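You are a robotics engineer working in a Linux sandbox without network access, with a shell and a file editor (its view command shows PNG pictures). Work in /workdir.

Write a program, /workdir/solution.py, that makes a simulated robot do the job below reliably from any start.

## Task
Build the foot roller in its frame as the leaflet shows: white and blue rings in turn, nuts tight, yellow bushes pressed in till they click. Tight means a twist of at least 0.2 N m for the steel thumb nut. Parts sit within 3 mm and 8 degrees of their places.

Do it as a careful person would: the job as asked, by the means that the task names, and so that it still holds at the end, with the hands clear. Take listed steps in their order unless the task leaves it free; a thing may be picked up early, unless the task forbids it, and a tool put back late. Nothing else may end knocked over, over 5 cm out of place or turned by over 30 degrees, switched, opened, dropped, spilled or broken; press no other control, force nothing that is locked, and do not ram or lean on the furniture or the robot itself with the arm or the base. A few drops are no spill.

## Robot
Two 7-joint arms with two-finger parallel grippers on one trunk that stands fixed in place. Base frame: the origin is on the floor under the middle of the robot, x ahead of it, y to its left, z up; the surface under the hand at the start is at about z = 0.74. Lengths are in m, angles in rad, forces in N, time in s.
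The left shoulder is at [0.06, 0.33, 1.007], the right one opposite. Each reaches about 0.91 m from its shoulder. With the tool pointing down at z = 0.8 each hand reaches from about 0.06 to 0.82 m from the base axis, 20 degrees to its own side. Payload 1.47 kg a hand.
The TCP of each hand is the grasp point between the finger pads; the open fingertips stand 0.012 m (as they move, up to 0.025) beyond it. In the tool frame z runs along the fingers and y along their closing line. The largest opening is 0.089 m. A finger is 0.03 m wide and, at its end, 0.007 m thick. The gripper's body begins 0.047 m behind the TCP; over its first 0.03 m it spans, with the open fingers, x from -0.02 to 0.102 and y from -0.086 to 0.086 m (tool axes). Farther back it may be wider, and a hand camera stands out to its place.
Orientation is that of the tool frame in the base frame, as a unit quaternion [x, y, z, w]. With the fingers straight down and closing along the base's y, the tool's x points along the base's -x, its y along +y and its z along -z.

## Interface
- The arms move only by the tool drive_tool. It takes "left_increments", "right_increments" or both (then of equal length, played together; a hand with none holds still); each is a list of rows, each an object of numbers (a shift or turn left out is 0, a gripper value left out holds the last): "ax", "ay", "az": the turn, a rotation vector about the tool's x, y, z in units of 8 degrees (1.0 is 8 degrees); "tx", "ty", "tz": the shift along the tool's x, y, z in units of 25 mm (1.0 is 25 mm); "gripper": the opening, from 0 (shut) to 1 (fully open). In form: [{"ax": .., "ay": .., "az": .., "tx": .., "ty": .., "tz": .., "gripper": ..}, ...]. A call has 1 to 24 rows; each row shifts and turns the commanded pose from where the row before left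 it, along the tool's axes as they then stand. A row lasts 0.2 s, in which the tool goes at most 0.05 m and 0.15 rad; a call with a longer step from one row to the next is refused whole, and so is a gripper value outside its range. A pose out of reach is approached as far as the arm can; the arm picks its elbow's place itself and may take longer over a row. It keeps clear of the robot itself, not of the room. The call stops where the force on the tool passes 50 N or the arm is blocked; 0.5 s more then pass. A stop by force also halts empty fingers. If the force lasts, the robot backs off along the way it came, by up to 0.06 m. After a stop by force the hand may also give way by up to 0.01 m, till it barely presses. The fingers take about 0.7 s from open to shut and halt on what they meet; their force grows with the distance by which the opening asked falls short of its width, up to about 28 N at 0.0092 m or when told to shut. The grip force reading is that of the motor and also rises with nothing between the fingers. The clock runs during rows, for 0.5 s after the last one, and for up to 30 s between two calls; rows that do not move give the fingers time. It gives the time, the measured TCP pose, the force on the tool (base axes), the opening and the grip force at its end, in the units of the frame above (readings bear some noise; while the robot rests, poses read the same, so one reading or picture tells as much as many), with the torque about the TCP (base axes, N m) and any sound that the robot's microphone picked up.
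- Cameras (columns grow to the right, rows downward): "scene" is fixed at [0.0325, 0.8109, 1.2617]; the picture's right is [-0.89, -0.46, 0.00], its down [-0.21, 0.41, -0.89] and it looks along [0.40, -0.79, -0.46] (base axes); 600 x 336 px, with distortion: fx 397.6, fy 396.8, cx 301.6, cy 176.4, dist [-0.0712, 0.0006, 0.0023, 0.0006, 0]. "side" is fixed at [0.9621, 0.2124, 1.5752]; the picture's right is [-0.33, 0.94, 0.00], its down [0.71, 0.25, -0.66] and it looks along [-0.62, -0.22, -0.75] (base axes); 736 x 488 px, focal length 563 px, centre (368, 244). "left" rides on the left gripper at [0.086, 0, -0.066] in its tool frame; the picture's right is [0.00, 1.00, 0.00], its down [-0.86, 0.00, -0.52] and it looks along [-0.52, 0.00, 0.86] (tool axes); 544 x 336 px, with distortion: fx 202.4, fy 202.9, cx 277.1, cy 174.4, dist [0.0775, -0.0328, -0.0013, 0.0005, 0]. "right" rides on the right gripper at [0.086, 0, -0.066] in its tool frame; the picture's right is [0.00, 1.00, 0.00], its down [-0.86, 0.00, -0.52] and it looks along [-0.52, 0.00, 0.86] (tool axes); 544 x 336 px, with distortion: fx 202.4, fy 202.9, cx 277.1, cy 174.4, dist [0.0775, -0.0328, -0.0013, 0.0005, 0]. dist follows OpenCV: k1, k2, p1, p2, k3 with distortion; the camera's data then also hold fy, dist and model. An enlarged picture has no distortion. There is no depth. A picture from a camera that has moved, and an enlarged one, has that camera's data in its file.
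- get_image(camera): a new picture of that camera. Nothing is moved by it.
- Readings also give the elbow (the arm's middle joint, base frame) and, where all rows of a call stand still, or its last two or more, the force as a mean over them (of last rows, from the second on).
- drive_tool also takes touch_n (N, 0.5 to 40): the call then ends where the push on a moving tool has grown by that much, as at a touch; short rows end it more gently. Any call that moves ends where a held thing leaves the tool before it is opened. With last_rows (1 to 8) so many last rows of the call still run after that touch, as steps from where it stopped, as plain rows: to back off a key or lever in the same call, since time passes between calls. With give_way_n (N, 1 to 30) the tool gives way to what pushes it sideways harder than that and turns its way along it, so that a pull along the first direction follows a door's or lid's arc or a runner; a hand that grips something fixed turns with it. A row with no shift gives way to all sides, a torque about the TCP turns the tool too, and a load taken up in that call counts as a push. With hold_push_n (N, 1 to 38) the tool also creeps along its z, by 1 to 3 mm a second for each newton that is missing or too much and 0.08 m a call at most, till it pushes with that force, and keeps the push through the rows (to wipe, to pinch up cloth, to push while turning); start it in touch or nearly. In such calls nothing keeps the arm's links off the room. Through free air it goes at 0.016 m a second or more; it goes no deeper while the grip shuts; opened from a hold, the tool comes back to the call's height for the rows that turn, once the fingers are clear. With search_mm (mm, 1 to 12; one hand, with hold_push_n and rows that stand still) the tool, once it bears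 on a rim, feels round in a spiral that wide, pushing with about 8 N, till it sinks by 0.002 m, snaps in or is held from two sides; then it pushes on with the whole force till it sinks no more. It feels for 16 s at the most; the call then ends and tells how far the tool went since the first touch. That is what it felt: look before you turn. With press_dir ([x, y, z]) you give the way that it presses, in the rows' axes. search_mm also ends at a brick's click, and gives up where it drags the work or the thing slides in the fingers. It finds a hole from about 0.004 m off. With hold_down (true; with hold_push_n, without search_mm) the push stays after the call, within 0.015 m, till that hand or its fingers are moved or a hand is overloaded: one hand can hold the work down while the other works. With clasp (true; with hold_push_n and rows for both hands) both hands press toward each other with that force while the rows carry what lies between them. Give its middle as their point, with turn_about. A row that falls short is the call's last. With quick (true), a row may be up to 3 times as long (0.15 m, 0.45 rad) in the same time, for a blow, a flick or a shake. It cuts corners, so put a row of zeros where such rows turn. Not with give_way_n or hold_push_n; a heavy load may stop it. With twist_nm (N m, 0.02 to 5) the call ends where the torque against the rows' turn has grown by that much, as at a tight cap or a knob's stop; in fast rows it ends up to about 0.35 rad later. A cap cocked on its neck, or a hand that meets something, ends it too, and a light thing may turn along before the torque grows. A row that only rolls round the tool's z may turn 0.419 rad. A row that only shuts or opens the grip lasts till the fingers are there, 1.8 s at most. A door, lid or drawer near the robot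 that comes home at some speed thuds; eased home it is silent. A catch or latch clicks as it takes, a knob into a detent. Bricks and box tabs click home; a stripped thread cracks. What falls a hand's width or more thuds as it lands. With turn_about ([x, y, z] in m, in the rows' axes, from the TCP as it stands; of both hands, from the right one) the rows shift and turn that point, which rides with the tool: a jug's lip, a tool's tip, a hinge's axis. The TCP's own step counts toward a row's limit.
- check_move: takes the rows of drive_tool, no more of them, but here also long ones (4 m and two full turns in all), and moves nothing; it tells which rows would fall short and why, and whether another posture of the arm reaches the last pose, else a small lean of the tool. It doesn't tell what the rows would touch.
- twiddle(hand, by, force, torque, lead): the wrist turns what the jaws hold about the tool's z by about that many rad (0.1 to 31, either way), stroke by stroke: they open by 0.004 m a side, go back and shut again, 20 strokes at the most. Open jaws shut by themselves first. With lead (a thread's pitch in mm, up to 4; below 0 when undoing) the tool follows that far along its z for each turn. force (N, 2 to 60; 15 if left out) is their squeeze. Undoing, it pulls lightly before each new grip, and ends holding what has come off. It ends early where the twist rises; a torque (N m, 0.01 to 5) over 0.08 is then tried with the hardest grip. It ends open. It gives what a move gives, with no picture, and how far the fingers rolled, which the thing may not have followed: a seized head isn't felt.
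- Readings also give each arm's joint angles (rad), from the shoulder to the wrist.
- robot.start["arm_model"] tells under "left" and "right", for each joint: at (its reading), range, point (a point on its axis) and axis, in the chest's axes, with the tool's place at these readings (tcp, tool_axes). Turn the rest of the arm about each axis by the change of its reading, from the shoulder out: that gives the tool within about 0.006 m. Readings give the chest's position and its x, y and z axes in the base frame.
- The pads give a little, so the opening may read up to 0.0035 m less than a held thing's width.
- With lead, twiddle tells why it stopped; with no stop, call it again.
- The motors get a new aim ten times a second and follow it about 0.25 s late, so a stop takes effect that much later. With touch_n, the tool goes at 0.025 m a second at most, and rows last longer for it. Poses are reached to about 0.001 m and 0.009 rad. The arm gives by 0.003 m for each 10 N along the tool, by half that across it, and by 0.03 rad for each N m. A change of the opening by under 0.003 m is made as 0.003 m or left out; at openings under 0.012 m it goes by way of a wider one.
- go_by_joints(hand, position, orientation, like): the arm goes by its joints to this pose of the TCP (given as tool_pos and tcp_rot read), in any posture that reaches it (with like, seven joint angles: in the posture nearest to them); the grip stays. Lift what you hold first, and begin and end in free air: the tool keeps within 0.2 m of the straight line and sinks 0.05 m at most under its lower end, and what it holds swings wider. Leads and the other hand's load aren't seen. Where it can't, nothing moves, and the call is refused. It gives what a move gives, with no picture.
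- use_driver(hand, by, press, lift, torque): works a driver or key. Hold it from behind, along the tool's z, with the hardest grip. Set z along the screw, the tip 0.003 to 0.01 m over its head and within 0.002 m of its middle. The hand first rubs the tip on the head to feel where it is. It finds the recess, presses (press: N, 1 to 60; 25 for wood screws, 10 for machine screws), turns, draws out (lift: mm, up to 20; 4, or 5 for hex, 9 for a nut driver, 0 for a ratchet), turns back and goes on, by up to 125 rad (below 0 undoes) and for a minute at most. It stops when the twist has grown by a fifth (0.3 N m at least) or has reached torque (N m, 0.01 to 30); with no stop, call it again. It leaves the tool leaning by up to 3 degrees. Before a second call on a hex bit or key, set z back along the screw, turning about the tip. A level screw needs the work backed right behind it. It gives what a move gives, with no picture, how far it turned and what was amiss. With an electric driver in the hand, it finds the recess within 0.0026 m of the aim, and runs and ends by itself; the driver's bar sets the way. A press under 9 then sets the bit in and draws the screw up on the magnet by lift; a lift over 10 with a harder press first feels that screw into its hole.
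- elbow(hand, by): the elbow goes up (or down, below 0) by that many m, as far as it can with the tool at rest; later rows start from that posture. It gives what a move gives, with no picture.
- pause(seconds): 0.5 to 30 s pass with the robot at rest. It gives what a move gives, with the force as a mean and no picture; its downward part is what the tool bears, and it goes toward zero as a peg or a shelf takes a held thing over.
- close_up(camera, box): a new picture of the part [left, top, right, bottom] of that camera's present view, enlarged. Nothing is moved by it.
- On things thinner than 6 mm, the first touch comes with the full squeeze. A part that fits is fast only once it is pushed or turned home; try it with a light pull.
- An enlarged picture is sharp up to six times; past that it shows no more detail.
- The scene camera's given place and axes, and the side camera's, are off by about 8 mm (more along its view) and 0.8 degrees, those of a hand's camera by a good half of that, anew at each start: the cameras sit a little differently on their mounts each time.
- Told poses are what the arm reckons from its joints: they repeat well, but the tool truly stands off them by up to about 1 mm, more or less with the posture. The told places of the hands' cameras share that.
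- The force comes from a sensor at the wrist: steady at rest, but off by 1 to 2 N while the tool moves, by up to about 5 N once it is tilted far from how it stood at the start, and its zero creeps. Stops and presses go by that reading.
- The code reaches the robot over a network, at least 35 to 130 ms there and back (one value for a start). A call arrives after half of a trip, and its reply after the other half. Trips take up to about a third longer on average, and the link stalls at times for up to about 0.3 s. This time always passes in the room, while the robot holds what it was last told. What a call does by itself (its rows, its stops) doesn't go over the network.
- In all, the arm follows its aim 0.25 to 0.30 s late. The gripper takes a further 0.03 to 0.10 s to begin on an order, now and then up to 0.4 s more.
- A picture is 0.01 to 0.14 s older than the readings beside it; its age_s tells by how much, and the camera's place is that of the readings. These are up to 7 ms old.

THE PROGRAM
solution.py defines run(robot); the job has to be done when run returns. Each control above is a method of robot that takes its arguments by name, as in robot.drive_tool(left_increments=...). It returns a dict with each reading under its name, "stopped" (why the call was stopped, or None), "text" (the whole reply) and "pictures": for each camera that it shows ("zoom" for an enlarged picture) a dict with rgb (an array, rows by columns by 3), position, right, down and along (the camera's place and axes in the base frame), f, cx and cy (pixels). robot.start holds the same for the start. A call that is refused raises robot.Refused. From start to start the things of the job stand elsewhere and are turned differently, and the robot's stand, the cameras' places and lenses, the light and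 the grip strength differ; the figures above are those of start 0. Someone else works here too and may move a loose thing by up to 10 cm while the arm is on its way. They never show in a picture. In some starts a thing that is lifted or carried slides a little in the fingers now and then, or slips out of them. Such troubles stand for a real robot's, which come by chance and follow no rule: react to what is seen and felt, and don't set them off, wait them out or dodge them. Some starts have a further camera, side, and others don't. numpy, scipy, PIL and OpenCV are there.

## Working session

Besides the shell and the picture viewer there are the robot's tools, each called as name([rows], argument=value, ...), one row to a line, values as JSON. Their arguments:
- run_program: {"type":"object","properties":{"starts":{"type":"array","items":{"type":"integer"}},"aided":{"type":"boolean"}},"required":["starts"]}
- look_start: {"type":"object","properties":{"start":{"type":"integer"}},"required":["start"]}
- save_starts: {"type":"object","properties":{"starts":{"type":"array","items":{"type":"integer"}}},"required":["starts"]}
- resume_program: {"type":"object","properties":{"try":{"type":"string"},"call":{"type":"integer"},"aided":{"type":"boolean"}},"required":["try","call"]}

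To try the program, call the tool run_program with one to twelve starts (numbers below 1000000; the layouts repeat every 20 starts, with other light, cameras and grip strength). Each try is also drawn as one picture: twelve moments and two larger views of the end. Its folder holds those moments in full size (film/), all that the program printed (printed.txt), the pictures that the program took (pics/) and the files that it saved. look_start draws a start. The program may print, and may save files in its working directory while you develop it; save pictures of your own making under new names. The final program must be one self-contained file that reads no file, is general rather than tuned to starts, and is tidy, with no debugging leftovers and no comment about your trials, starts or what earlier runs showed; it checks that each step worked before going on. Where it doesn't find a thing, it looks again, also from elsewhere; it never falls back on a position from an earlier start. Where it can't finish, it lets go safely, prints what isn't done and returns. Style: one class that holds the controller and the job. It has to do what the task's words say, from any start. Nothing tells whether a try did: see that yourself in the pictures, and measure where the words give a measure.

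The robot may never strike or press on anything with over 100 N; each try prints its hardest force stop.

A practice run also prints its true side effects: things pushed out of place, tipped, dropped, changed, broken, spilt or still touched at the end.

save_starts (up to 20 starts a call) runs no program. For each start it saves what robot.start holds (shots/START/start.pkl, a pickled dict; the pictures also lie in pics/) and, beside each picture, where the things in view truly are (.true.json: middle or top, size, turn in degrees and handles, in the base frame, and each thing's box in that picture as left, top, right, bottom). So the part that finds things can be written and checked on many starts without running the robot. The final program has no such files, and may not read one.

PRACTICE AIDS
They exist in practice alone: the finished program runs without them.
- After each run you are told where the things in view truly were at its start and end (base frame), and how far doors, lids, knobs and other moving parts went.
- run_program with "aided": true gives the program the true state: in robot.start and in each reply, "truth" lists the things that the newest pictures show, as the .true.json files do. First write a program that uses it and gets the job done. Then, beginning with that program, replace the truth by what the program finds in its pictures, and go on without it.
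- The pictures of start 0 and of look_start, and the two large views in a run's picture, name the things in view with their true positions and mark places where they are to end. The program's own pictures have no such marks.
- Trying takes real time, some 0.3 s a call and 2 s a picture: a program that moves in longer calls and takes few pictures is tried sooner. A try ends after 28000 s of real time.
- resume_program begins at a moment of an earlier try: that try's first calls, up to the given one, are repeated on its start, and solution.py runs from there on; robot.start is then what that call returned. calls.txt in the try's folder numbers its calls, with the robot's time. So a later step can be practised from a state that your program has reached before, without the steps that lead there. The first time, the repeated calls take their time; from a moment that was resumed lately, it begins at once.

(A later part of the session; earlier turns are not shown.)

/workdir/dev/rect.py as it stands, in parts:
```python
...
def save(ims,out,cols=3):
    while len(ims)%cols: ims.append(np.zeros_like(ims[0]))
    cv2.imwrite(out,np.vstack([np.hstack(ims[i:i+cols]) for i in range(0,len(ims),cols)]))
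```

View /workdir/runs/041_start129/pics/173_zoom.png

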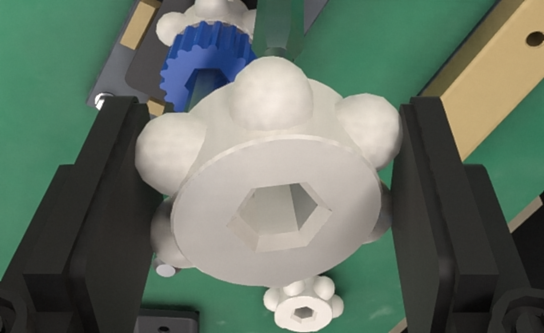

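```bash
cd /workdir; sed -n 128,175p runs/041_start129/calls.txt | cut -c1-220; ls runs/041_start129/pics | grep png | tail -45 | tr '\n' ' '
```

```text
128 253.3 s drive_tool
129 254.3 s drive_tool
130 256.3 s drive_tool
131 256.3 s close_up
132 260.0 s drive_tool
133 263.4 s drive_tool
134 263.4 s get_image
135 264.0 s close_up
136 268.6 s drive_tool
137 268.6 s close_up
138 269.6 s drive_tool
139 271.6 s drive_tool
140 273.3 s drive_tool
141 275.1 s drive_tool
142 280.1 s drive_tool
143 280.1 s close_up
144 282.1 s drive_tool
145 282.2 s close_up
146 283.6 s drive_tool
147 288.4 s drive_tool
148 289.3 s drive_tool
149 291.3 s drive_tool
150 291.4 s close_up
151 292.7 s drive_tool
152 293.9 s drive_tool
153 293.9 s get_image
154 294.5 s close_up
155 298.2 s drive_tool
156 298.2 s close_up
157 299.2 s drive_tool
158 300.0 s drive_tool
159 301.8 s drive_tool
160 302.8 s drive_tool
161 303.9 s drive_tool
162 304.0 s get_image
163 304.5 s close_up
164 307.4 s drive_tool
165 307.4 s close_up
166 308.4 s drive_tool
167 309.2 s drive_tool
168 311.0 s drive_tool
169 312.1 s drive_tool
170 313.3 s drive_tool
171 313.4 s get_image
172 313.8 s close_up
173 316.8 s drive_tool
174 316.8 s close_up
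175 317.8 s drive_tool
088_zoom.png 095_zoom.png 101_zoom.png 103_right.png 104_zoom.png 107_zoom.png 115_zoom.png 120_zoom.png 123_right.png 124_zoom.png 126_zoom.png 134_zoom.png 140_zoom.png 142_right.png 143_zoom.png 146_zoom.png 154_zoom.png 159_zoom.png 163_left.png 164_zoom.png 166_zoom.png 173_zoom.png 175_zoom.png 181_zoom.png 184_left.png 185_zoom.png 187_zoom.png 193_left.png 194_zoom.png 197_zoom.png 203_left.png 204_zoom.png 206_zoom.png 212_left.png 213_zoom.png 216_zoom.png 222_left.png 223_zoom.png 225_zoom.png 231_left.png 232_zoom.png 235_zoom.png 241_left.png 242_zoom.png 244_zoom.png 
```

```bash
cd /workdir; python3 - <<'E'
from PIL import Image, ImageDraw
names="166_zoom 173_zoom 175_zoom 181_zoom 184_left 185_zoom 187_zoom 193_left 194_zoom".split()
W,H=544,336
im=Image.new('RGB',(W*3,H*3))
for i,n in enumerate(names):
    p=Image.open(f'runs/041_start129/pics/{n}.png').convert('RGB'); p.thumbnail((W,H))
    ImageDraw.Draw(p).text((5,5),n,fill=(255,0,0))
    im.paste(p,((i%3)*W,(i//3)*H))
im.save('dev/t1.png')
E
cat dev/src/50_handle.py | sed -n 1,400p
```

```text
cat: dev/src/50_handle.py: No such file or directory
```

View /workdir/dev/t1.png

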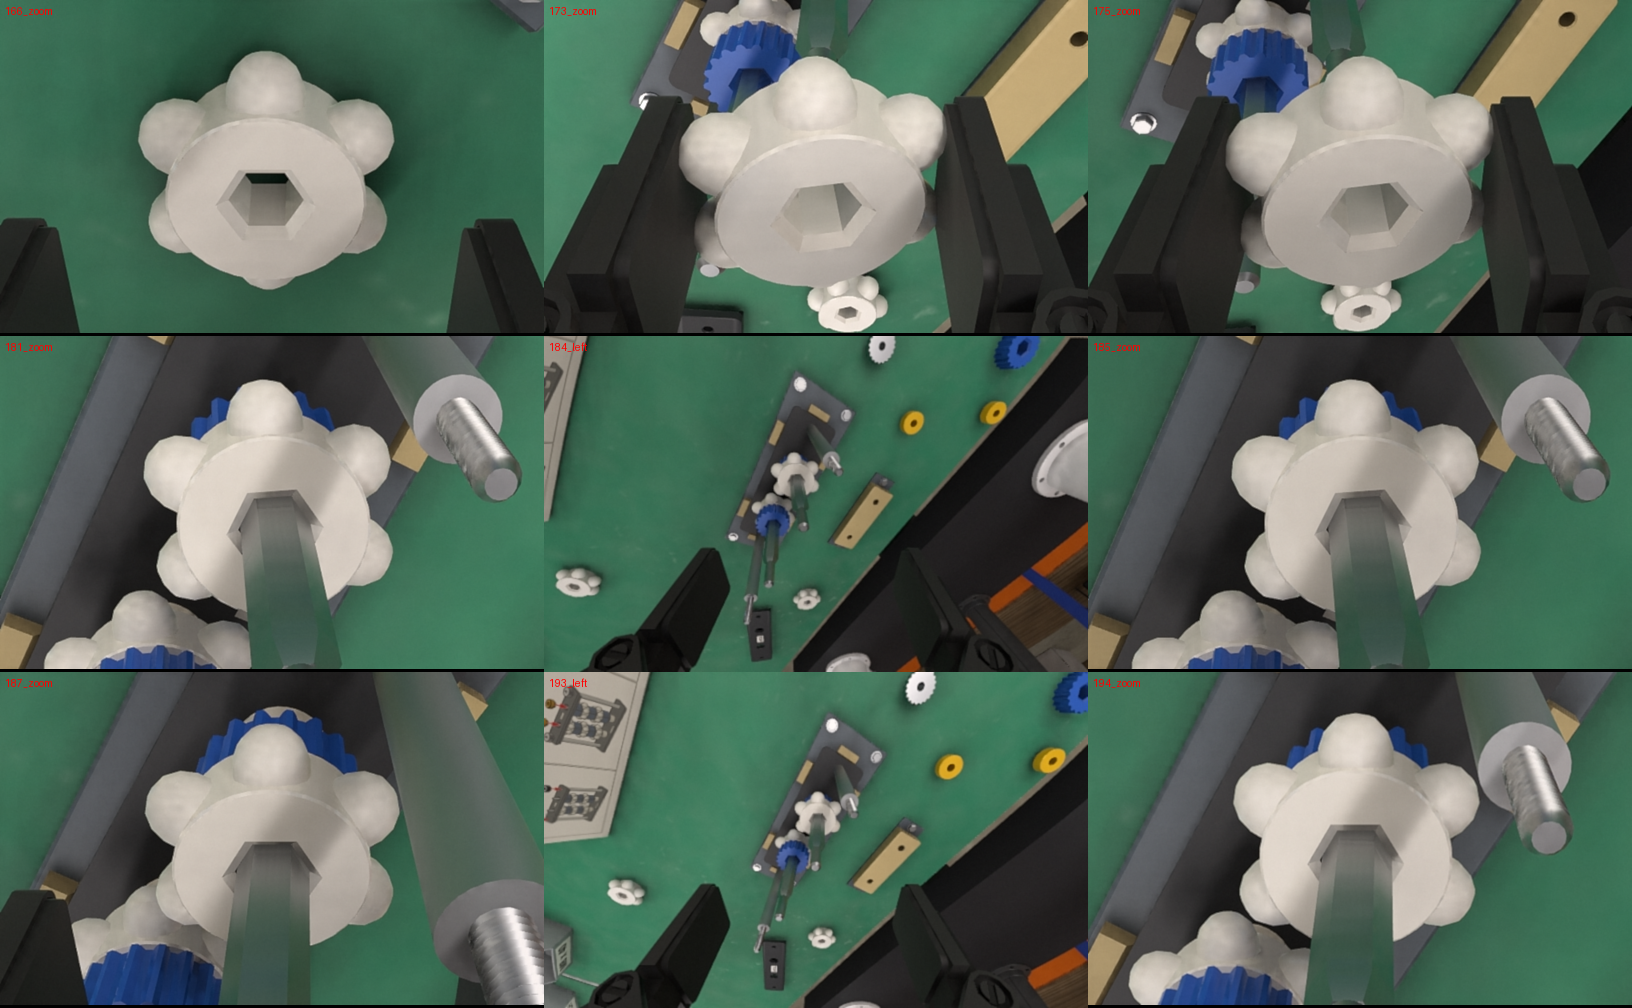

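```bash
cd /workdir; ls dev dev/src 2>/dev/null | head -80; cat dev/mk.sh; dev/mk.sh; grep -n "def sight" -A45 solution.py; grep -n "def close_on" -A40 solution.py
```

```text
dev:
base.py
cal1.py
cal2.py
cals.pkl
d0right.npy
dims.py
dumpdata.py
ed.py
el.py
exstat.py
final_v1.py
fits.py
gdraw.py
lay.png
lay.py
layouts.pkl
layouts.py
leaf.png
lg.sh
m0.png
m1.png
m1.py
m2.png
m2.py
m3.png
m4.png
mk.sh
mont.py
mv.py
o
off.py
reach.py
rect.py
rs.sh
sh.py
src_019
src_before_plate
src_before_shaft
src_before_tidy
src_shaft_wip
src_tidy1
st.py
stitch.py
sus.py
t1.png
t2.png
t_cal.py
t_dims.py
t_dims2.py
t_dims3.py
t_find.py
t_leaf.py
t_sh.py
tail.py
tcal.py
tex.py
tile.py
unused.py
vis.py
x1.py
x10.py
x2.py
x3.py
x4.py
x5.py
x6.py
x7.py
x8.py
x9.py
xg.py
#!/bin/bash
# mk.sh [final | resume RUNPREFIX CALL [extra.py] | with extra.py]
cd /workdir; if [ "$1" = final ]; then cat src/*.py > solution.py; else cat src/*.py dev/tail.py > solution.py; fi
if [ "$1" = resume ]; then echo "_STATE, _FIRST = '$(base64 -w0 $(ls -d runs/$2*|head -1)/state$(printf %03d $3).z)', $3" >> solution.py; [ -n "$4" ] && cat $4 >> solution.py; fi
if [ "$1" = with ]; then cat $2 >> solution.py; fi
python3 -m py_compile solution.py && wc -l solution.py
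1676 solution.py
693:    def sight(self, outline, guess, slack, play=0.0, step=0.8 * MM):
694-        """Takes a close picture of where a part should be and fits its outline there."""
695-        return self.fit([self.zoom(outline, guess, max(slack[:3]) + 5 * MM)], outline, guess, slack, play, step)
696-
697-    # ------------------------------------------------------------------ finding things on the bench
698-
699-    def chart(self, view, level=TABLE_Z + 12 * MM):
700-        """Maps of the bench that tell where a picture shows each colour."""
701-        spots = MAP + level * UP
702-        pixels = self.project(view, spots).astype(np.float32)
703-        sight = unit(spots - view.camera[:3, 3])
704-        seen = ((sight @ view.camera[:3, 2] > 0.55) & (sight[..., 2] < -0.5)
705-                & np.all((pixels > 1) & (pixels < np.array(view.rgb.shape[1::-1]) - 2), -1))
706-        cover = np.zeros(view.rgb.shape[:2], np.uint8)
707-        for part in [part for part in self.fitted if self.frame[2, 3] + part.pose[2, 3] > level]:
708-            corners = self.project(view, carry(self.frame @ part.pose, corners_of(part.kind))).clip(-9999, 9999)
709-            cv2.fillConvexPoly(cover, cv2.convexHull(corners.astype(np.int32)), 1)
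710-        seen &= cv2.remap(cover, pixels, None, cv2.INTER_NEAREST) == 0
711-        smooth = cv2.GaussianBlur(view.rgb.astype(np.float32), (0, 0), 0.6) + 4
712-        colour = cv2.remap(smooth, pixels, None, cv2.INTER_LINEAR)
713-        red, green, blue = colour.transpose(2, 0, 1)
714-        mat = seen & (green > 1.3 * red) & (green > 1.03 * blue)
715-        light = colour.mean(2) / (np.median(colour.mean(2)[mat]) if mat.any() else 100)
716-        mat &= light > 0.45
717-        ring = seen & (blue > 1.25 * green) & (blue > 1.7 * red)
718-        yellow = seen & (red > 2.1 * blue) & (green > 1.7 * blue) & (red > 0.9 * green)
719-        tan = seen & ~yellow & (red > 1.3 * blue) & (red > 0.95 * green) & (light > 1)
720-        grey = seen & ~(mat | ring | yellow | tan)
721-        return SimpleNamespace(view=view, seen=seen, mat=mat, blue=ring, yellow=yellow, tan=tan,
722-                               shiny=grey * np.clip(1.5 * light - 0.9, 0, 1),
723-                               white=grey & (light > 1.35), steel=grey & (light > 0.75), dark=grey & (light < 1.1))
724-
725-    @staticmethod
726-    def share_in(mask, outer, inner=0.0):
727-        """For each cell, the share of a mask in a ring about it."""
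728-        steps = np.arange(-int(outer / CELL), int(outer / CELL) + 1) * CELL
729-        radii = np.hypot(*np.meshgrid(steps, steps))
730-        kernel = ((radii <= outer) & (radii >= inner)).astype(np.float32)
731-        return cv2.filter2D(mask.astype(np.float32), -1, kernel / kernel.sum())
732-
733-    @staticmethod
734-    def cell(points):
735-        """The map's rows and columns of points."""
736-        cells = np.round((np.asarray(points)[..., :2] - (MAP_X[0], MAP_Y[0])) / CELL).astype(int)
737-        return cells[..., 0].clip(0, len(MAP_X) - 1), cells[..., 1].clip(0, len(MAP_Y) - 1)
738-
1039:    def close_on(self, kind, place, lean=0.0):
1040-        """Looks once more from just above a part and grips it."""
1041-        grip = self.grip_pose(kind, lean)
1042-        self.travel(shifted(place @ grip, (kind.height - kind.hold + 22 * MM) * UP), kind.width + SPARE_GAP, rest=2)
1043-        spin = 0 if kind in (BUSH, SHAFT) else 3 * DEG
1044-        seen = self.sight(kind.outline, place, (4 * MM, 4 * MM, 0, 0, 0, spin), (0, 0, 1.5 * MM, 0, 0, 0))
1045-        if seen.share < 0.45:
1046-            raise RuntimeError(f"the {kind.name} is no longer where it was")
1047-        target = shifted(seen.pose @ grip, (place[2, 3] - seen.pose[2, 3]) * UP)
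1048-        self.move(shifted(target, (kind.height - kind.hold + 6 * MM) * UP), rest=0)
1049-        self.note_astray(seen.pose)
1050-        if self.feel(target, 6):
1051-            raise RuntimeError(f"the fingers met something at the {kind.name}")
1052-        self.pinch(kind, kind.width - 4 * MM, kind.width + 4 * MM)
1053-        self.note_grip(kind, grip, seen.pose)
1054-
1055-    def take(self, thing, plan):
1056-        """Grips a part as planned and lifts it; the plan counts as failed till the part is held."""
1057-        self.use(plan.hand)
1058-        self.failed.append(plan)
1059-        self.close_on(thing.kind, plan.place, plan.lean)
1060-        self.failed.clear()
1061-        self.forget(thing.pose)
1062-        self.move(shifted(self.aim, 35 * MM * UP), speed=0.08)
1063-
1064-    def check_held(self):
1065-        """Measures how the part lies in the fingers now: as it was, slid along them, or slid and tipped."""
1066-        kind = self.held.kind
1067-        if abs(self.reading("finger_gap") - kind.width) > 6 * MM:
1068-            self.lose_hold()
1069-        spin, slide = (0 if kind in (BUSH, SHAFT) else 0.05), (45 if kind is SHAFT else 14) * MM
1070-        roll = 0.06 if kind is WHITE else 0.01
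1071-        view = self.zoom(kind.outline, self.tool() @ self.held.pose, 9 * MM)
1072-        best = None
1073-        for slack, tip in (((2 * MM, MM, 2 * MM, 0, 0, 0), 0.01), ((3 * MM, MM, slide, 0, 0, 0), 0.02),
1074-                           ((10 * MM, MM, slide, 0, 0.2, 0), 0.05)):
1075-            seen = self.fit([view], kind.outline, view.tool @ self.held.pose, slack, (0, 0, 0, roll, tip, spin), MM)
1076-            if best is None or seen.share > best.share + 0.05:
1077-                best = seen
1078-            if best.share > 0.68:
1079-                break
```

run_program(starts=[129])

```text
start 129: the program ran to its end; ended at 564 s after 344 calls; force stops 0; side effects: none; picture: runs/042_start129/film.png
truly, at the start (base frame, m): hexagon shaft middle [0.325, -0.065, 0.815], turned -90.0 degrees; knobbed ring middle [0.56, 0.315, 0.749], turned -43.0 degrees; ribbed ring middle [0.509, -0.306, 0.749], turned 74.0 degrees; knobbed ring middle [0.556, -0.166, 0.749], turned 156.0 degrees; ribbed ring middle [0.62, -0.416, 0.749], turned 20.0 degrees; knobbed ring middle [0.312, 0.103, 0.749], turned -101.0 degrees; hexagon shaft middle [0.325, -0.135, 0.815], turned -90.0 degrees; ribbed ring middle [0.389, -0.37, 0.749], turned 146.0 degrees; knobbed ring middle [0.647, 0.164, 0.749], turned 29.0 degrees; ribbed ring middle [0.506, -0.515, 0.749], turned 52.0 degrees; knobbed ring middle [0.435, 0.071, 0.749], turned 68.0 degrees; ribbed ring middle [0.29, -0.357, 0.749], turned -140.0 degrees; side plate middle [0.35, 0.244, 0.745], turned 115.0 degrees; flanged bush middle [0.348, -0.241, 0.748], turned 57.0 degrees; steel thumb nut middle [0.436, -0.477, 0.747], turned 81.0 degrees; flanged bush middle [0.258, -0.301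, 0.748], turned 98.0 degrees
truly, at the end (base frame, m): hexagon shaft middle [0.455, -0.07, 0.823], turned -91.0 degrees; knobbed ring middle [0.56, 0.315, 0.749], turned -43.0 degrees; ribbed ring middle [0.455, -0.131, 0.781], turned 121.0 degrees; knobbed ring middle [0.455, -0.071, 0.781], turned 180.0 degrees; ribbed ring middle [0.455, -0.07, 0.835], turned 59.0 degrees; knobbed ring middle [0.455, -0.071, 0.817], turned -120.0 degrees; hexagon shaft middle [0.455, -0.13, 0.823], turned -89.0 degrees; ribbed ring middle [0.455, -0.071, 0.799], turned 180.0 degrees; knobbed ring middle [0.455, -0.131, 0.835], turned -1.0 degrees; ribbed ring middle [0.506, -0.515, 0.749], turned 52.0 degrees; knobbed ring middle [0.455, -0.13, 0.799], turned 65.0 degrees; ribbed ring middle [0.455, -0.13, 0.817], turned -119.0 degrees; side plate middle [0.35, 0.244, 0.745], turned 115.0 degrees; flanged bush middle [0.348, -0.241, 0.748], turned 57.0 degrees; steel thumb nut middle [0.436, -0.477, 0.747], turned 81.0 degrees; flanged bush middle [0.258, -0.301, 0.748], turned 98.0 degrees
Trying again: the shaft has slipped out of the fingers.
Trying again: the white ring is not on its seat.
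Trying again: the fingers met something at the white ring.
Trying again: the white ring is not on its seat.
Trying again: the white ring is not on its seat.
Trying again: the white ring is not on its seat.
Trying again: the white ring is not on its seat.
Trying again: the white ring is not on its seat.
Trying again: the white ring is not on its seat.
Trying again: the white ring is not on its seat.
Stopped because the white ring is not on its seat. Not done: white ring, blue ring, white ring, top plate, thumb nut, thumb nut, yellow bush, yellow bush.
fitted 9 calls 344
```

```bash
cd /workdir; python3 dev/st.py 042_start129 6000; grep -n "fit" runs/042_start129/log.txt | cut -c1-230 | head -150
```

```text
042_start129 calls 344 t 564 | 0shaft:#60 !Trying again: the shaft has slipped out of the fingers. | 0shaft:f19 on_sp l 0.51 [-1.2,0.1,0.8,-0.7,1.7,0.0] | 4blue:f38 check r 0.91 [0.1,-0.3,-4.3,0.1,0.1,0.6] | 5white:f44 on_sp l 0.64 [0.4,-1.1,-3.0,-0.1,-0.2,4.7] | 7white:f52 on_sp l 0.63 [0.2,-1.1,-3.0,0.0,-0.2,-0.2] | 7white:#201 !Trying again: the white ring is not on its seat. | 7white:f53 on_sp l 0.63 [0.2,-1.0,-3.0,-0.0,-0.2,-0.3] | 7white:#210 !Trying again: the fingers met something at the white ring. | 7white:f55 on_sp l 0.61 [0.0,-1.2,-3.0,0.0,-0.1,-0.2] | 9white:f62 check l 0.87 [0.2,-1.4,0.3,6.9,-0.2,-0.1] | 9white:f64 on_sp l 0.7 [0.4,-1.2,-3.6,-0.0,-0.3,-0.1] | 9white:#251 !Trying again: the white ring is not on its seat. | 9white:f65 on_sp l 0.71 [0.3,-1.2,-3.6,-0.0,-0.3,-0.1] | 9white:f67 on_sp l 0.66 [0.5,-0.9,-3.6,-0.1,-0.2,-0.1] | 9white:#264 !Trying again: the white ring is not on its seat. | 9white:f68 on_sp l 0.65 [0.4,-1.0,-3.5,-0.1,-0.2,-0.1] | 9white:f70 on_sp l 0.66 [0.4,-1.1,-3.4,-0.0,-0.1,0.5] | 9white:#277 !Trying again: the white ring is not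 on its seat. | 9white:f71 on_sp l 0.67 [0.5,-1.2,-3.4,-0.0,-0.2,0.6] | 9white:f73 on_sp l 0.65 [0.5,-1.2,-3.5,-0.0,-0.2,-0.1] | 9white:#290 !Trying again: the white ring is not on its seat. | 9white:f74 on_sp l 0.67 [0.5,-1.2,-3.5,-0.1,-0.2,-0.2] | 9white:f76 on_sp l 0.65 [0.6,-1.2,-3.7,-0.0,-0.1,0.0] | 9white:#303 !Trying again: the white ring is not on its seat. | 9white:f77 on_sp l 0.63 [0.6,-1.0,-3.4,-0.0,-0.3,0.0] | 9white:f79 on_sp l 0.66 [0.5,-1.2,-3.3,-0.0,-0.1,-0.6] | 9white:#316 !Trying again: the white ring is not on its seat. | 9white:f80 on_sp l 0.67 [0.4,-1.1,-3.3,-0.0,-0.2,-0.6] | 9white:f82 on_sp l 0.64 [0.4,-0.9,-3.4,0.0,-0.2,-0.4] | 9white:#329 !Trying again: the white ring is not on its seat. | 9white:f83 on_sp l 0.64 [0.5,-0.7,-3.5,-0.0,-0.1,-0.5] | 9white:f85 on_sp l 0.69 [0.6,-1.0,-3.4,0.0,-0.2,-0.4] | 9white:#342 !Stopped because the white ring is not on its seat. Not done: white ring, blue ring, white 
5: fit1 calibrate frame 1.00 d[-1.6, -0.7, -5.5, -0.7, 0.1, -0.0] at[454.4, -100.7, 748.5]
7: fit2 calibrate frame 1.00 d[-2.3, -0.2, 1.3, -0.5, 0.0, 0.2] at[452.1, -100.8, 749.9]
9: fit3 calibrate frame 1.00 d[-2.8, -0.5, 0.1, -0.7, 0.1, 0.2] at[451.5, -101.2, 748.7]
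11: fit4 calibrate frame 0.99 d[-3.0, 0.4, -0.7, -0.7, 0.1, 0.2] at[451.3, -100.2, 747.8]
13: fit5 calibrate frame 1.00 d[-1.2, 2.0, 0.5, -0.6, 0.5, 0.3] at[453.1, -98.6, 749.1]
15: fit6 calibrate frame 0.99 d[-2.2, -3.1, 2.1, -0.2, -0.4, 0.4] at[452.2, -103.8, 750.6]
17: fit7 calibrate frame 1.00 d[1.3, -2.4, 0.8, 0.4, -0.4, 0.3] at[455.7, -103.0, 749.4]
19: fit8 calibrate frame 1.00 d[2.7, 0.0, 0.1, 0.5, 0.4, 0.3] at[457.0, -100.7, 748.6]
31: fit9 calibrate frame 1.00 d[3.8, 3.3, 3.7, -0.3, 0.3, -0.2] at[458.3, -97.3, 758.8]
33: fit10 calibrate frame 1.00 d[1.5, 0.6, -1.0, -0.3, 0.2, -0.1] at[459.8, -96.7, 757.8]
35: fit11 calibrate frame 1.00 d[1.2, 0.1, -1.0, -0.3, 0.2, 0.0] at[459.5, -97.2, 757.8]
37: fit12 calibrate frame 1.00 d[1.7, 0.3, -1.4, -0.3, 0.2, 0.1] at[459.9, -97.0, 757.4]
39: fit13 calibrate frame 0.99 d[-4.5, 1.1, -0.5, -0.3, 0.0, -0.1] at[453.8, -96.2, 758.3]
41: fit14 calibrate frame 1.00 d[4.0, -5.9, -2.0, -0.2, 0.1, 0.1] at[462.2, -103.2, 756.7]
43: fit15 calibrate frame 0.99 d[0.1, -10.8, -0.5, -0.1, -0.2, -0.0] at[458.3, -108.1, 758.3]
45: fit16 calibrate frame 1.00 d[-7.4, -8.7, -0.6, -0.0, -0.2, 0.1] at[450.8, -105.9, 758.2]
55: fit17 locate_shaft shaft 0.92 d[2.8, 0.1, -1.6, 0.0, 0.0, 0.0] at[325.9, -66.2, 881.4]
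58: fit18 close_on shaft 0.95 d[0.0, -0.1, -0.2, 0.0, 0.0, 0.0] at[326.0, -66.2, 881.2]
69: fit19 on_spindle standing_shaft 0.51 d[-1.2, 0.1, 0.8, -0.7, 1.7, 0.0] at[455.9, -73.4, 770.4]
71: fit20 locate_shaft shaft 0.92 d[0.5, 0.3, -0.2, 0.0, 0.0, 0.0] at[325.7, -65.7, 880.9]
74: fit21 close_on shaft 0.95 d[-0.4, -0.2, 0.1, 0.0, 0.0, 0.0] at[325.9, -66.1, 881.0]
80: fit22 check_held shaft 0.86 d[-0.3, -0.5, 0.9, 0.2, -0.2, 0.0] at[456.4, -72.8, 954.0]
85: fit23 on_spindle standing_shaft 0.82 d[0.4, 0.0, -1.6, -0.0, -0.5, -0.0] at[456.0, -71.8, 768.0]
89: fit24 locate_shaft shaft 0.92 d[3.3, 1.5, 0.8, 0.0, 0.0, 0.0] at[324.5, -135.7, 883.8]
92: fit25 close_on shaft 0.97 d[-0.3, 0.3, 0.3, 0.0, 0.0, 0.0] at[324.7, -135.4, 884.2]
98: fit26 check_held shaft 0.90 d[0.1, -0.8, -0.7, 0.1, 0.2, -0.0] at[454.0, -131.4, 951.5]
103: fit27 on_spindle standing_shaft 0.80 d[0.1, 0.1, 0.3, -0.0, -0.1, -0.0] at[454.5, -130.7, 769.2]
107: fit28 locate blue 1.00 d[0.3, -0.6, 0.8, 0.0, 0.0, 15.1] at[508.3, -306.6, 758.8]
110: fit29 close_on blue 0.87 d[0.2, -0.1, -0.2, 0.0, 0.0, 0.0] at[508.1, -306.5, 758.6]
117: fit30 check_held blue 0.89 d[-0.4, -0.2, 0.5, 0.1, 0.1, 0.0] at[454.2, -130.2, 917.8]
122: fit31 on_spindle blue 0.65 d[0.3, -0.0, 0.3, 0.0, 0.2, 1.8] at[454.2, -130.9, 791.4]
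126: fit32 locate white 0.81 d[0.8, -0.2, 0.5, 0.0, 0.0, -24.2] at[554.8, -166.2, 758.5]
129: fit33 close_on white 0.88 d[0.3, -0.0, 0.5, 0.0, 0.0, -0.0] at[554.6, -166.3, 759.0]
136: fit34 check_held white 0.80 d[-0.5, -0.3, 0.6, -0.5, -0.2, -0.0] at[455.0, -70.8, 918.1]
141: fit35 on_spindle white 0.61 d[-0.0, 0.4, 0.1, 0.1, -0.1, -0.3] at[454.8, -70.8, 791.2]
145: fit36 locate blue 0.97 d[-0.0, 0.3, 0.9, 0.0, 0.0, 26.5] at[388.0, -369.7, 758.9]
148: fit37 close_on blue 0.97 d[0.2, 0.2, -0.3, 0.0, 0.0, 0.0] at[387.9, -370.0, 758.6]
155: fit38 check_held blue 0.91 d[0.1, -0.3, -4.3, 0.1, 0.1, 0.6] at[454.1, -70.3, 913.0]
157: fit39 check_held blue 0.90 d[0.2, 0.1, -0.1, 0.1, -0.1, 0.1] at[454.2, -70.3, 916.9]
162: fit40 on_spindle blue 0.68 d[0.2, 0.5, -0.2, 0.0, 0.1, 0.6] at[454.8, -71.0, 808.9]
167: fit41 locate white 0.80 d[-0.1, -0.4, -0.9, 0.0, 0.0, 7.4] at[435.9, 69.6, 757.1]
170: fit42 close_on white 0.89 d[-0.3, -1.1, -0.5, 0.0, 0.0, 0.0] at[437.0, 70.0, 756.7]
176: fit43 check_held white 0.84 d[0.5, -0.2, -0.8, -0.9, -0.4, -0.1] at[454.7, -131.5, 916.0]
181: fit44 on_spindle white 0.64 d[0.4, -1.1, -3.0, -0.1, -0.2, 4.7] at[456.5, -131.3, 806.8]
186: fit45 locate blue 0.96 d[-0.5, 0.5, 0.5, 0.0, 0.0, -19.0] at[289.5, -357.5, 758.5]
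189: fit46 close_on blue 0.95 d[0.1, 0.0, 0.2, 0.0, 0.0, -0.0] at[289.5, -357.5, 758.6]
196: fit47 check_held blue 0.89 d[0.4, -0.4, 0.5, -0.0, 0.1, 0.2] at[452.9, -130.5, 917.8]
201: fit48 on_spindle blue 0.71 d[-0.1, -0.1, -0.3, 0.0, 0.2, 2.2] at[454.4, -130.5, 826.8]
206: fit49 locate white 0.87 d[0.1, 0.9, -0.4, 0.0, 0.0, 19.0] at[312.1, 100.9, 757.6]
209: fit50 close_on white 0.90 d[-1.2, -1.0, -0.4, 0.0, 0.0, 0.0] at[313.6, 100.9, 757.1]
216: fit51 check_held white 0.85 d[0.1, -0.6, -0.9, 1.3, -0.5, 0.1] at[457.0, -71.4, 917.2]
221: fit52 on_spindle white 0.63 d[0.2, -1.1, -3.0, 0.0, -0.2, -0.2] at[456.9, -71.5, 824.7]
226: fit53 on_spindle white 0.63 d[0.2, -1.0, -3.0, -0.0, -0.2, -0.3] at[456.8, -71.5, 824.7]
228: fit54 close_on white 0.62 d[-0.3, 0.0, -0.2, -0.0, -0.0, 0.1] at[456.9, -71.7, 824.5]
235: fit55 on_spindle white 0.61 d[0.0, -1.2, -3.0, 0.0, -0.1, -0.2] at[457.0, -71.5, 824.8]
240: fit56 locate blue 0.93 d[-0.5, -0.2, 0.6, 0.0, 0.0, 20.8] at[619.5, -416.2, 758.6]
243: fit57 close_on blue 0.88 d[0.4, 0.1, 0.6, 0.0, 0.0, -0.0] at[619.1, -416.4, 759.2]
250: fit58 check_held blue 0.89 d[-0.6, -0.5, 1.2, 0.5, 0.0, 0.4] at[454.2, -70.4, 918.0]
255: fit59 on_spindle blue 0.75 d[0.1, -0.0, -0.2, -0.0, 0.1, 0.3] at[454.4, -70.7, 844.9]
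260: fit60 locate white 0.79 d[-1.1, -0.4, -1.2, 0.0, 0.0, 28.6] at[648.9, 163.6, 756.8]
263: fit61 close_on white 0.88 d[-0.1, -0.5, -0.5, 0.0, 0.0, 0.0] at[649.3, 164.0, 756.3]
270: fit62 check_held white 0.87 d[0.2, -1.4, 0.3, 6.9, -0.2, -0.1] at[455.9, -130.9, 917.2]
272: fit63 check_held white 0.81 d[0.5, 0.1, -0.1, 0.1, -0.1, 0.1] at[455.2, -132.4, 917.9]
277: fit64 on_spindle white 0.70 d[0.4, -1.2, -3.6, -0.0, -0.3, -0.1] at[456.5, -131.3, 842.2]
282: fit65 on_spindle white 0.71 d[0.3, -1.2, -3.6, -0.0, -0.3, -0.1] at[456.6, -131.3, 842.2]
284: fit66 close_on white 0.63 d[-0.0, 0.0, 0.0, -0.0, 0.0, 0.0] at[456.5, -131.4, 842.2]
291: fit67 on_spindle white 0.66 d[0.5, -0.9, -3.6, -0.1, -0.2, -0.1] at[456.2, -131.2, 842.1]
296: fit68 on_spindle white 0.65 d[0.4, -1.0, -3.5, -0.1, -0.2, -0.1] at[456.3, -131.3, 842.2]
298: fit69 close_on white 0.65 d[-0.2, -0.0, 0.2, 0.0, 0.0, 0.0] at[456.5, -131.5, 842.4]
305: fit70 on_spindle white 0.66 d[0.4, -1.1, -3.4, -0.0, -0.1, 0.5] at[456.4, -131.2, 842.4]
310: fit71 on_spindle white 0.67 d[0.5, -1.2, -3.4, -0.0, -0.2, 0.6] at[456.5, -131.2, 842.3]
312: fit72 close_on white 0.64 d[-0.3, -0.3, -0.2, -0.0, -0.0, -0.0] at[456.8, -131.3, 842.1]
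319: fit73 on_spindle white 0.65 d[0.5, -1.2, -3.5, -0.0, -0.2, -0.1] at[456.5, -131.1, 842.2]
324: fit74 on_spindle white 0.67 d[0.5, -1.2, -3.5, -0.1, -0.2, -0.2] at[456.4, -131.1, 842.2]
326: fit75 close_on white 0.63 d[-0.3, -0.0, -0.0, -0.0, -0.0, 0.0] at[456.6, -131.4, 842.2]
333: fit76 on_spindle white 0.65 d[0.6, -1.2, -3.7, -0.0, -0.1, 0.0] at[456.4, -131.1, 842.1]
338: fit77 on_spindle white 0.63 d[0.6, -1.0, -3.4, -0.0, -0.3, 0.0] at[456.3, -131.2, 842.4]
340: fit78 close_on white 0.65 d[-0.3, -0.2, -0.1, 0.0, 0.0, 0.0] at[456.6, -131.4, 842.3]
347: fit79 on_spindle white 0.66 d[0.5, -1.2, -3.3, -0.0, -0.1, -0.6] at[456.5, -131.2, 842.4]
352: fit80 on_spindle white 0.67 d[0.4, -1.1, -3.3, -0.0, -0.2, -0.6] at[456.4, -131.2, 842.4]
354: fit81 close_on white 0.62 d[0.0, -0.2, -0.6, 0.0, -0.0, 0.0] at[456.5, -131.1, 841.9]
361: fit82 on_spindle white 0.64 d[0.4, -0.9, -3.4, 0.0, -0.2, -0.4] at[456.3, -131.3, 842.4]
366: fit83 on_spindle white 0.64 d[0.5, -0.7, -3.5, -0.0, -0.1, -0.5] at[456.1, -131.3, 842.3]
368: fit84 close_on white 0.65 d[-0.4, -0.6, -0.2, -0.0, 0.0, 0.0] at[456.7, -131.4, 842.1]
375: fit85 on_spindle white 0.69 d[0.6, -1.0, -3.4, 0.0, -0.2, -0.4] at[456.2, -131.1, 842.4]
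```

```bash
cd /workdir; sed -n 1,54p runs/042_start129/log.txt | cut -c1-260; grep -n "def calibrate" -B2 -A75 solution.py
```

```text
  #1 drive l t5 r20  p[329.0, 520.7, 1030.0] F[-0.1, 0.2, -0.3] M[-0.04, -0.03, -0.01] g89.0 q[-0.3, -0.5, -0.2, 2.3, -0.1, 1.3, -1.2] 
  #2 drive r t10 r24  p[447.6, -111.9, 1051.9] F[-0.3, 0.5, 0.3] M[-0.06, -0.02, -0.02] g89.0 q[-0.2, -0.5, 0.7, 2.3, 0.1, 0.9, 0.6] 
  #3 drive r t11 r3  p[450.1, -100.3, 1050.4] F[-0.3, 0.2, 0.3] M[-0.02, -0.02, 0.0] g89.0 q[-0.2, -0.5, 0.7, 2.3, 0.1, 0.8, 0.4] 
  #5 drive r t14 r8  p[436.4, -100.2, 940.0] F[0.0, 0.3, 0.3] M[-0.04, 0.02, -0.01] g89.0 q[-0.2, -0.4, 0.8, 2.5, 0.1, 0.6, 0.5] 
 fit1 calibrate frame 1.00 d[-1.6, -0.7, -5.5, -0.7, 0.1, -0.0] at[454.4, -100.7, 748.5]
  #7 drive r t20 r8  p[484.9, -30.7, 949.5] F[-0.1, -0.1, 0.0] M[0.02, -0.02, 0.0] g89.0 q[-0.3, 0.3, 1.0, 1.9, -0.3, 1.1, 0.8] 
 fit2 calibrate frame 1.00 d[-2.3, -0.2, 1.3, -0.5, 0.0, 0.2] at[452.1, -100.8, 749.9]
  #9 drive r t23 r9  p[404.0, -100.6, 1029.9] F[0.0, 0.0, -0.1] M[0.0, 0.0, 0.0] g89.0 q[-0.4, -0.4, 0.9, 2.1, 0.3, 1.3, 0.4] 
 fit3 calibrate frame 1.00 d[-2.8, -0.5, 0.1, -0.7, 0.1, 0.2] at[451.5, -101.2, 748.7]
  #11 drive r t26 r9  p[384.5, -200.9, 949.9] F[-0.1, -0.1, 0.1] M[0.01, 0.0, 0.01] g89.0 q[-0.4, -0.5, 0.7, 2.5, 0.4, 1.1, 0.1] 
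 fit4 calibrate frame 0.99 d[-3.0, 0.4, -0.7, -0.7, 0.1, 0.2] at[451.3, -100.2, 747.8]
  #13 drive r t29 r13  p[454.1, -100.4, 929.8] F[0.0, 0.1, -0.1] M[-0.02, 0.0, 0.0] g89.0 q[-0.8, -0.0, 1.3, 2.2, 0.0, 1.0, 1.5] 
 fit5 calibrate frame 1.00 d[-1.2, 2.0, 0.5, -0.6, 0.5, 0.3] at[453.1, -98.6, 749.1]
  #15 drive r t34 r20  p[434.3, -100.8, 949.9] F[0.1, -0.1, -0.1] M[0.0, 0.02, 0.0] g89.0 q[-0.6, 0.4, 1.3, 1.9, -0.5, 1.5, -0.1] 
 fit6 calibrate frame 0.99 d[-2.2, -3.1, 2.1, -0.2, -0.4, 0.4] at[452.2, -103.8, 750.6]
  #17 drive r t38 r14  p[454.2, -100.2, 930.4] F[0.0, -0.1, 0.0] M[0.01, 0.0, 0.0] g89.0 q[-0.9, 0.7, 1.7, 2.1, -0.7, 1.2, -1.0] 
 fit7 calibrate frame 1.00 d[1.3, -2.4, 0.8, 0.4, -0.4, 0.3] at[455.7, -103.0, 749.4]
  #19 drive r t42 r13  p[454.3, -100.6, 930.4] F[-0.1, -0.1, 0.1] M[0.01, -0.02, 0.01] g89.0 q[-0.9, 0.9, 1.7, 2.1, -0.9, 1.4, -1.9] 
 fit8 calibrate frame 1.00 d[2.7, 0.0, 0.1, 0.5, 0.4, 0.3] at[457.0, -100.7, 748.6]
 cal right [2.8, 1.7, -6.3, 0.2, -0.6, -0.1] [454.4, -100.6, 755.1, 0.0, 0.0, -0.1]
  #21 drive r t44 r6  p[453.6, -100.8, 1030.2] F[-0.1, 0.3, 0.0] M[-0.05, -0.02, 0.0] g89.0 q[-0.9, 0.8, 1.9, 1.9, -0.8, 1.6, -2.0] 
  #22 go_by r t48 r0 {'hand': 'right', 'position': [0.4543447071398452, -0.1006484828073408, 1.03], 'orientation': [0.011938331654541962, 0.9999287355793443, -7.310119823947169e-19, 6.12279762701352e-17], 'like': [0.52678141275955, 0.913, 0.0, 2.084, 0.0, 1.38
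  #23 drive r t53 r24  p[397.8, -218.5, 1050.5] F[-0.2, 0.5, 0.1] M[-0.07, -0.01, -0.03] g89.0 q[0.2, -0.8, 0.1, 2.6, 0.1, 0.9, -0.1] 
  #24 drive r t54 r1  p[397.7, -218.5, 1050.3] F[-0.2, 0.4, 0.1] M[-0.06, 0.0, -0.02] g89.0 q[0.2, -0.8, 0.1, 2.6, 0.1, 0.9, -0.1] 
 things to81(352,234) wh98(312,104) wh91(436,72) wh98(556,-166) bl97(288,-358) bl98(388,-370) bl92(504,-514) bl98(508,-306) bl95(620,-416) ye97(258,-300) ye94(346,-242) th98(428,-278) th97(434,-478)
  #26 drive r t57 r10  p[398.0, -459.8, 1050.5] F[-0.4, 0.6, 0.5] M[-0.07, -0.01, -0.02] g89.0 q[-0.3, -0.8, -0.1, 2.6, -0.1, 0.9, 0.1] 
 things to81(352,234) ye94(346,-242) wh95(312,102) wh95(432,72) wh98(556,-166) bl98(290,-358) bl98(388,-370) bl97(506,-516) bl97(510,-306) bl98(620,-416) ye96(258,-302) th98(428,-276) th98(436,-476)
  #28 drive r t61 r11  p[329.3, -519.5, 1031.1] F[-0.2, 0.1, 0.3] M[-0.03, -0.02, 0.0] g89.0 q[0.0, -0.6, -0.5, 2.3, -0.3, 1.4, -1.1] 
  #29 drive l t66 r21  p[436.4, -99.9, 937.8] F[-1.3, 0.4, -0.3] M[-0.06, -0.19, -0.02] g89.0 q[-1.1, -0.5, 2.0, 2.0, 0.2, 0.7, 0.8] 
  #30 drive l t67 r4  p[434.7, -100.9, 940.0] F[-1.2, 0.1, -0.4] M[-0.02, -0.19, -0.01] g89.0 q[-1.1, -0.5, 2.0, 2.0, 0.2, 0.7, 0.8] 
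 fit9 calibrate frame 1.00 d[3.8, 3.3, 3.7, -0.3, 0.3, -0.2] at[458.3, -97.3, 758.8]
  #32 drive l t73 r8  p[488.6, -167.2, 950.2] F[-0.2, 0.4, -0.1] M[-0.07, -0.02, -0.02] g89.0 q[-1.9, -0.8, 2.4, 1.1, 0.6, 1.4, 0.6] 
 fit10 calibrate frame 1.00 d[1.5, 0.6, -1.0, -0.3, 0.2, -0.1] at[459.8, -96.7, 757.8]
  #34 drive l t76 r9  p[408.8, -96.8, 1030.1] F[0.0, 0.3, 0.2] M[-0.05, 0.02, -0.02] g89.0 q[-1.5, -0.4, 2.2, 1.5, 0.3, 1.4, 0.7] 
 fit11 calibrate frame 1.00 d[1.2, 0.1, -1.0, -0.3, 0.2, 0.0] at[459.5, -97.2, 757.8]
  #36 drive l t79 r9  p[387.6, 2.6, 950.0] F[0.1, 0.1, 0.0] M[-0.02, 0.01, -0.01] g89.0 q[-1.2, -0.0, 2.0, 2.1, 0.0, 1.1, 0.8] 
 fit12 calibrate frame 1.00 d[1.7, 0.3, -1.4, -0.3, 0.2, 0.1] at[459.9, -97.0, 757.4]
  #38 drive l t82 r13  p[458.1, -96.7, 930.3] F[0.0, 0.6, -0.2] M[-0.09, 0.0, 0.0] g89.0 q[-1.6, -0.6, 2.2, 1.6, 0.5, 1.2, 1.4] 
 fit13 calibrate frame 0.99 d[-4.5, 1.1, -0.5, -0.3, 0.0, -0.1] at[453.8, -96.2, 758.3]
  #40 drive l t87 r20  p[438.6, -97.7, 950.3] F[-0.2, -0.1, -0.3] M[0.02, -0.03, -0.01] g89.0 q[-1.9, -0.7, 2.6, 1.1, 0.3, 1.7, -0.3] 
 fit14 calibrate frame 1.00 d[4.0, -5.9, -2.0, -0.2, 0.1, 0.1] at[462.2, -103.2, 756.7]
  #42 drive l t91 r14  p[458.5, -97.2, 930.2] F[-0.3, 0.0, 0.4] M[-0.02, -0.04, -0.01] g89.0 q[-1.9, -0.5, 2.6, 1.6, 0.3, 1.2, -1.4] 
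 fit15 calibrate frame 0.99 d[0.1, -10.8, -0.5, -0.1, -0.2, -0.0] at[458.3, -108.1, 758.3]
  #44 drive l t95 r15  p[458.0, -97.4, 930.2] F[-0.1, 0.6, -0.1] M[-0.09, -0.01, -0.01] g89.0 q[-1.9, -0.5, 2.6, 1.6, 0.2, 1.1, -2.7] 
 fit16 calibrate frame 1.00 d[-7.4, -8.7, -0.6, -0.0, -0.2, 0.1] at[450.8, -105.9, 758.2]
 cal left [5.2, 2.5, 4.0, 0.1, -0.0, 0.1] [455.8, -102.1, 755.8, 0.0, 0.0, -0.3]
  #46 drive l t98 r6  p[458.2, -97.0, 1029.6] F[0.0, 0.7, -0.2] M[-0.11, 0.0, -0.01] g89.0 q[-1.9, -0.4, 2.6, 1.4, 0.2, 1.4, -2.7] 
  #47 go_by l t101 r0 {'hand': 'left', 'position': [0.4581639473674442, -0.09732095967514419, 1.03], 'orientation': [0.13876593287119146, 0.9903252071286421, -8.496962776070056e-18, 6.063992975125156e-17], 'like': [0.8207045583538388, -0.457, 0.0, 1.602, 0.0, 
  #48 drive l t107 r24  p[408.9, 36.6, 1049.1] F[-1.4, 0.2, -0.1] M[-0.03, -0.19, 0.04] g89.0 q[0.4, -0.4, 0.2, 2.4, 0.2, 0.7, -0.1] 
 things bl98(290,-358) bl97(506,-516) bl98(620,-416) th98(436,-476) to94(352,242) wh97(312,102) wh98(436,70) wh98(556,-168) wh99(562,314) wh98(650,162) bl89(388,-368) bl94(506,-304) ye95(258,-300) ye96(348,-242) th98(428,-280)
  #50 drive l t110 r10  p[395.9, 286.5, 1050.0] F[-0.5, 0.2, -0.6] M[-0.03, -0.11, -0.02] g89.0 q[0.1, -0.9, 0.0, 2.7, 0.0, 0.9, -0.0] 
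 things bl98(290,-358) bl97(506,-516) bl98(620,-416) th98(436,-476) wh97(312,102) bl89(388,-368) bl94(506,-304) ye95(258,-300) ye96(348,-242) th98(428,-280) to92(350,244) wh98(434,70) wh96(556,-168) wh98(562,314) wh98(648,162)
ADD 0 shaft 30 call 51
  #52 drive l t115 r16  p[325.7, -68.6, 940.1] F[-0.2, 0.6, 0.3] M[-0.1, -0.04, -0.01] g89.0 q[0.7, 0.1, 0.3, 2.1, -0.0, 1.0, -0.6] 
812-        raise RuntimeError("the frame was not found")
813-
814:    def calibrate(self, guess):
815-        """Measures the frame's pose and the camera's seat on the hand from views of the frame."""
816-        side, sets = SIDE[self.hand], []
817-        near_yaw = side * self.bearing(self.hand, guess[:3, 3]) + 0.55
818-        for x, y, z, yaw, lean in ((-0.02, 0, 0.94, np.pi, 0.4), (0.03, -0.07, 0.95, np.pi, 0),
819-                                   (-0.05, 0, 1.03, np.pi, 0), (-0.07, 0.1, 0.95, np.pi, 0),
820-                                   (0, 0, 0.93, 4.1, 0), (-0.02, 0, 0.95, 2.1, -0.3),
821-                                   (0, 0, 0.93, 1.05, 0), (0, 0, 0.93, near_yaw, 0)):
822-            self.move(self.drawn_in(hand_pose((guess[0, 3] + x, guess[1, 3] + side * y, z), side * yaw, lean)), rest=3)
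823-            slack = (20 * MM, 20 * MM, 5 * MM, 0, 0, 0) if sets else (20 * MM, 20 * MM, 17 * MM, 0, 0, 5 * DEG)
824-            seen = self.sight(frame_outline, guess, slack, (0, 0, 0, 0.03, 0.03, 0.03), 1.2 * MM)
825-            if seen.share > 0.7:
826-                guess = guess if sets else upright(seen.pose[:3, 3], yaw_of(seen.pose))
827-                sets += seen.sets
828-        if len(sets) < 6:
829-            raise RuntimeError(f"the {self.hand} camera did not see the frame well enough")
830-
831-        def solution(values):
832-            return pose(values[:3], values[3:6]), upright(guess[:3, 3] + values[6:9], yaw_of(guess) + values[9])
833-
834-        def misfits(values):
835-            error, frame = solution(values)
836-            return np.concatenate([self.misfit(matches, frame, matches.view.told @ error) for matches in sets])
837-
838-        self.mount_error[self.hand], self.frames[self.hand] = solution(solve(misfits, np.zeros(10), 0.15, 12))
839-
840-    def survey(self, spots, turn=0.0):
841-        """Looks over the working hand's side of the bench, from spots given from the frame."""
842-        for x, y in spots:
843-            chart = self.look_from_over(self.frame[:3, 3] + (x, SIDE[self.hand] * y, 0), 1.05, 0.45, turn)
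844-            score, place = self.best_block(chart, chart.tan, np.array([18, 55]) * MM, np.arange(-90, 90, 5) * DEG,
845-                                           self.share_in(chart.tan, 14 * MM) > 0.7)
846-            if score > self.stand_score:
847-                self.stand_score, self.stand = score, place
848-
849-    # ------------------------------------------------------------------ planning grips
850-
851-    def depth_in_clutter(self):
852-        """For each cell, how far it lies inside the leaflet, the bins or unseen ground behind the jig."""
853-        free = cv2.morphologyEx(self.mat.astype(np.uint8), cv2.MORPH_CLOSE, np.ones((33, 33), np.uint8))
854-        return distance_transform_edt((free == 0) & (MAP_X[:, None] > self.frame[0, 3] + 0.1)) * CELL
855-
856-    def obstacles(self, without=None):
857-        """Points in everything that the gripper must not touch."""
858-        frame, floor = self.frame, self.frame[2, 3]
859-        columns = [(frame @ pose((x, side * y, 0)), half, floor + top)
860-                   for x, y, *half, top in RELIEF for side in (-1, 1)]
861-        if self.stand is not None:
862-            columns.append((self.stand, STAND_HALF, TABLE_Z + STAND_TOP))
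863-        columns += [(frame @ part.pose, part.kind.half, floor + part.pose[2, 3]) for part in self.fitted]
864-        columns += [(thing.pose, thing.kind.half, thing.pose[2, 3]) for thing in self.things if thing is not without]
865-        depth = self.depth_in_clutter()[::3, ::3]
866-        rows, cols = np.nonzero((depth > 0) & (depth < 0.08))
867-        slope = np.column_stack([MAP_X[3 * rows], MAP_Y[3 * cols], TABLE_Z + depth[rows, cols] / 0.3])
868-        return np.vstack([column(*sizes) for sizes in columns] + [slope])
869-
870-    @staticmethod
871-    def room(target, gap, points, load=None):
872-        """How far the gripper at a pose, and a part that it carries, stay from the points."""
873-        local, boxes = carry(np.linalg.inv(target), points), gripper_boxes(gap)
874-        if load:
875-            corners = carry(load.pose, corners_of(load.kind))
876-            boxes = np.vstack([boxes, np.column_stack([corners.min(0), corners.max(0)]).ravel()])
877-        local[:, 1] = np.abs(local[:, 1])
878-        local = local[(local[:, 1] < 0.12) & (np.abs(local[:, 0]) < 0.19), None]
879-        outside = np.maximum(boxes[:, ::2] - local, local - boxes[:, 1::2])
880-        return np.min(np.linalg.norm(outside.clip(0), axis=2) + outside.max(2).clip(None, 0), initial=0.03)
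881-
882-    def way_is_free(self, target, points):
883-        """Whether the hand can carry its part straight to a pose."""
884-        way = [self.aim] + self.path([target], 0.15)
885-        rooms = (self.room(place, self.held.kind.width, points, self.held) for place in way)
886-        least = min(next(rooms) - MM, 10 * MM)
887-        return self.reaches(self.hand, target) and all(room > least for room in rooms)
888-
889-    @staticmethod
```

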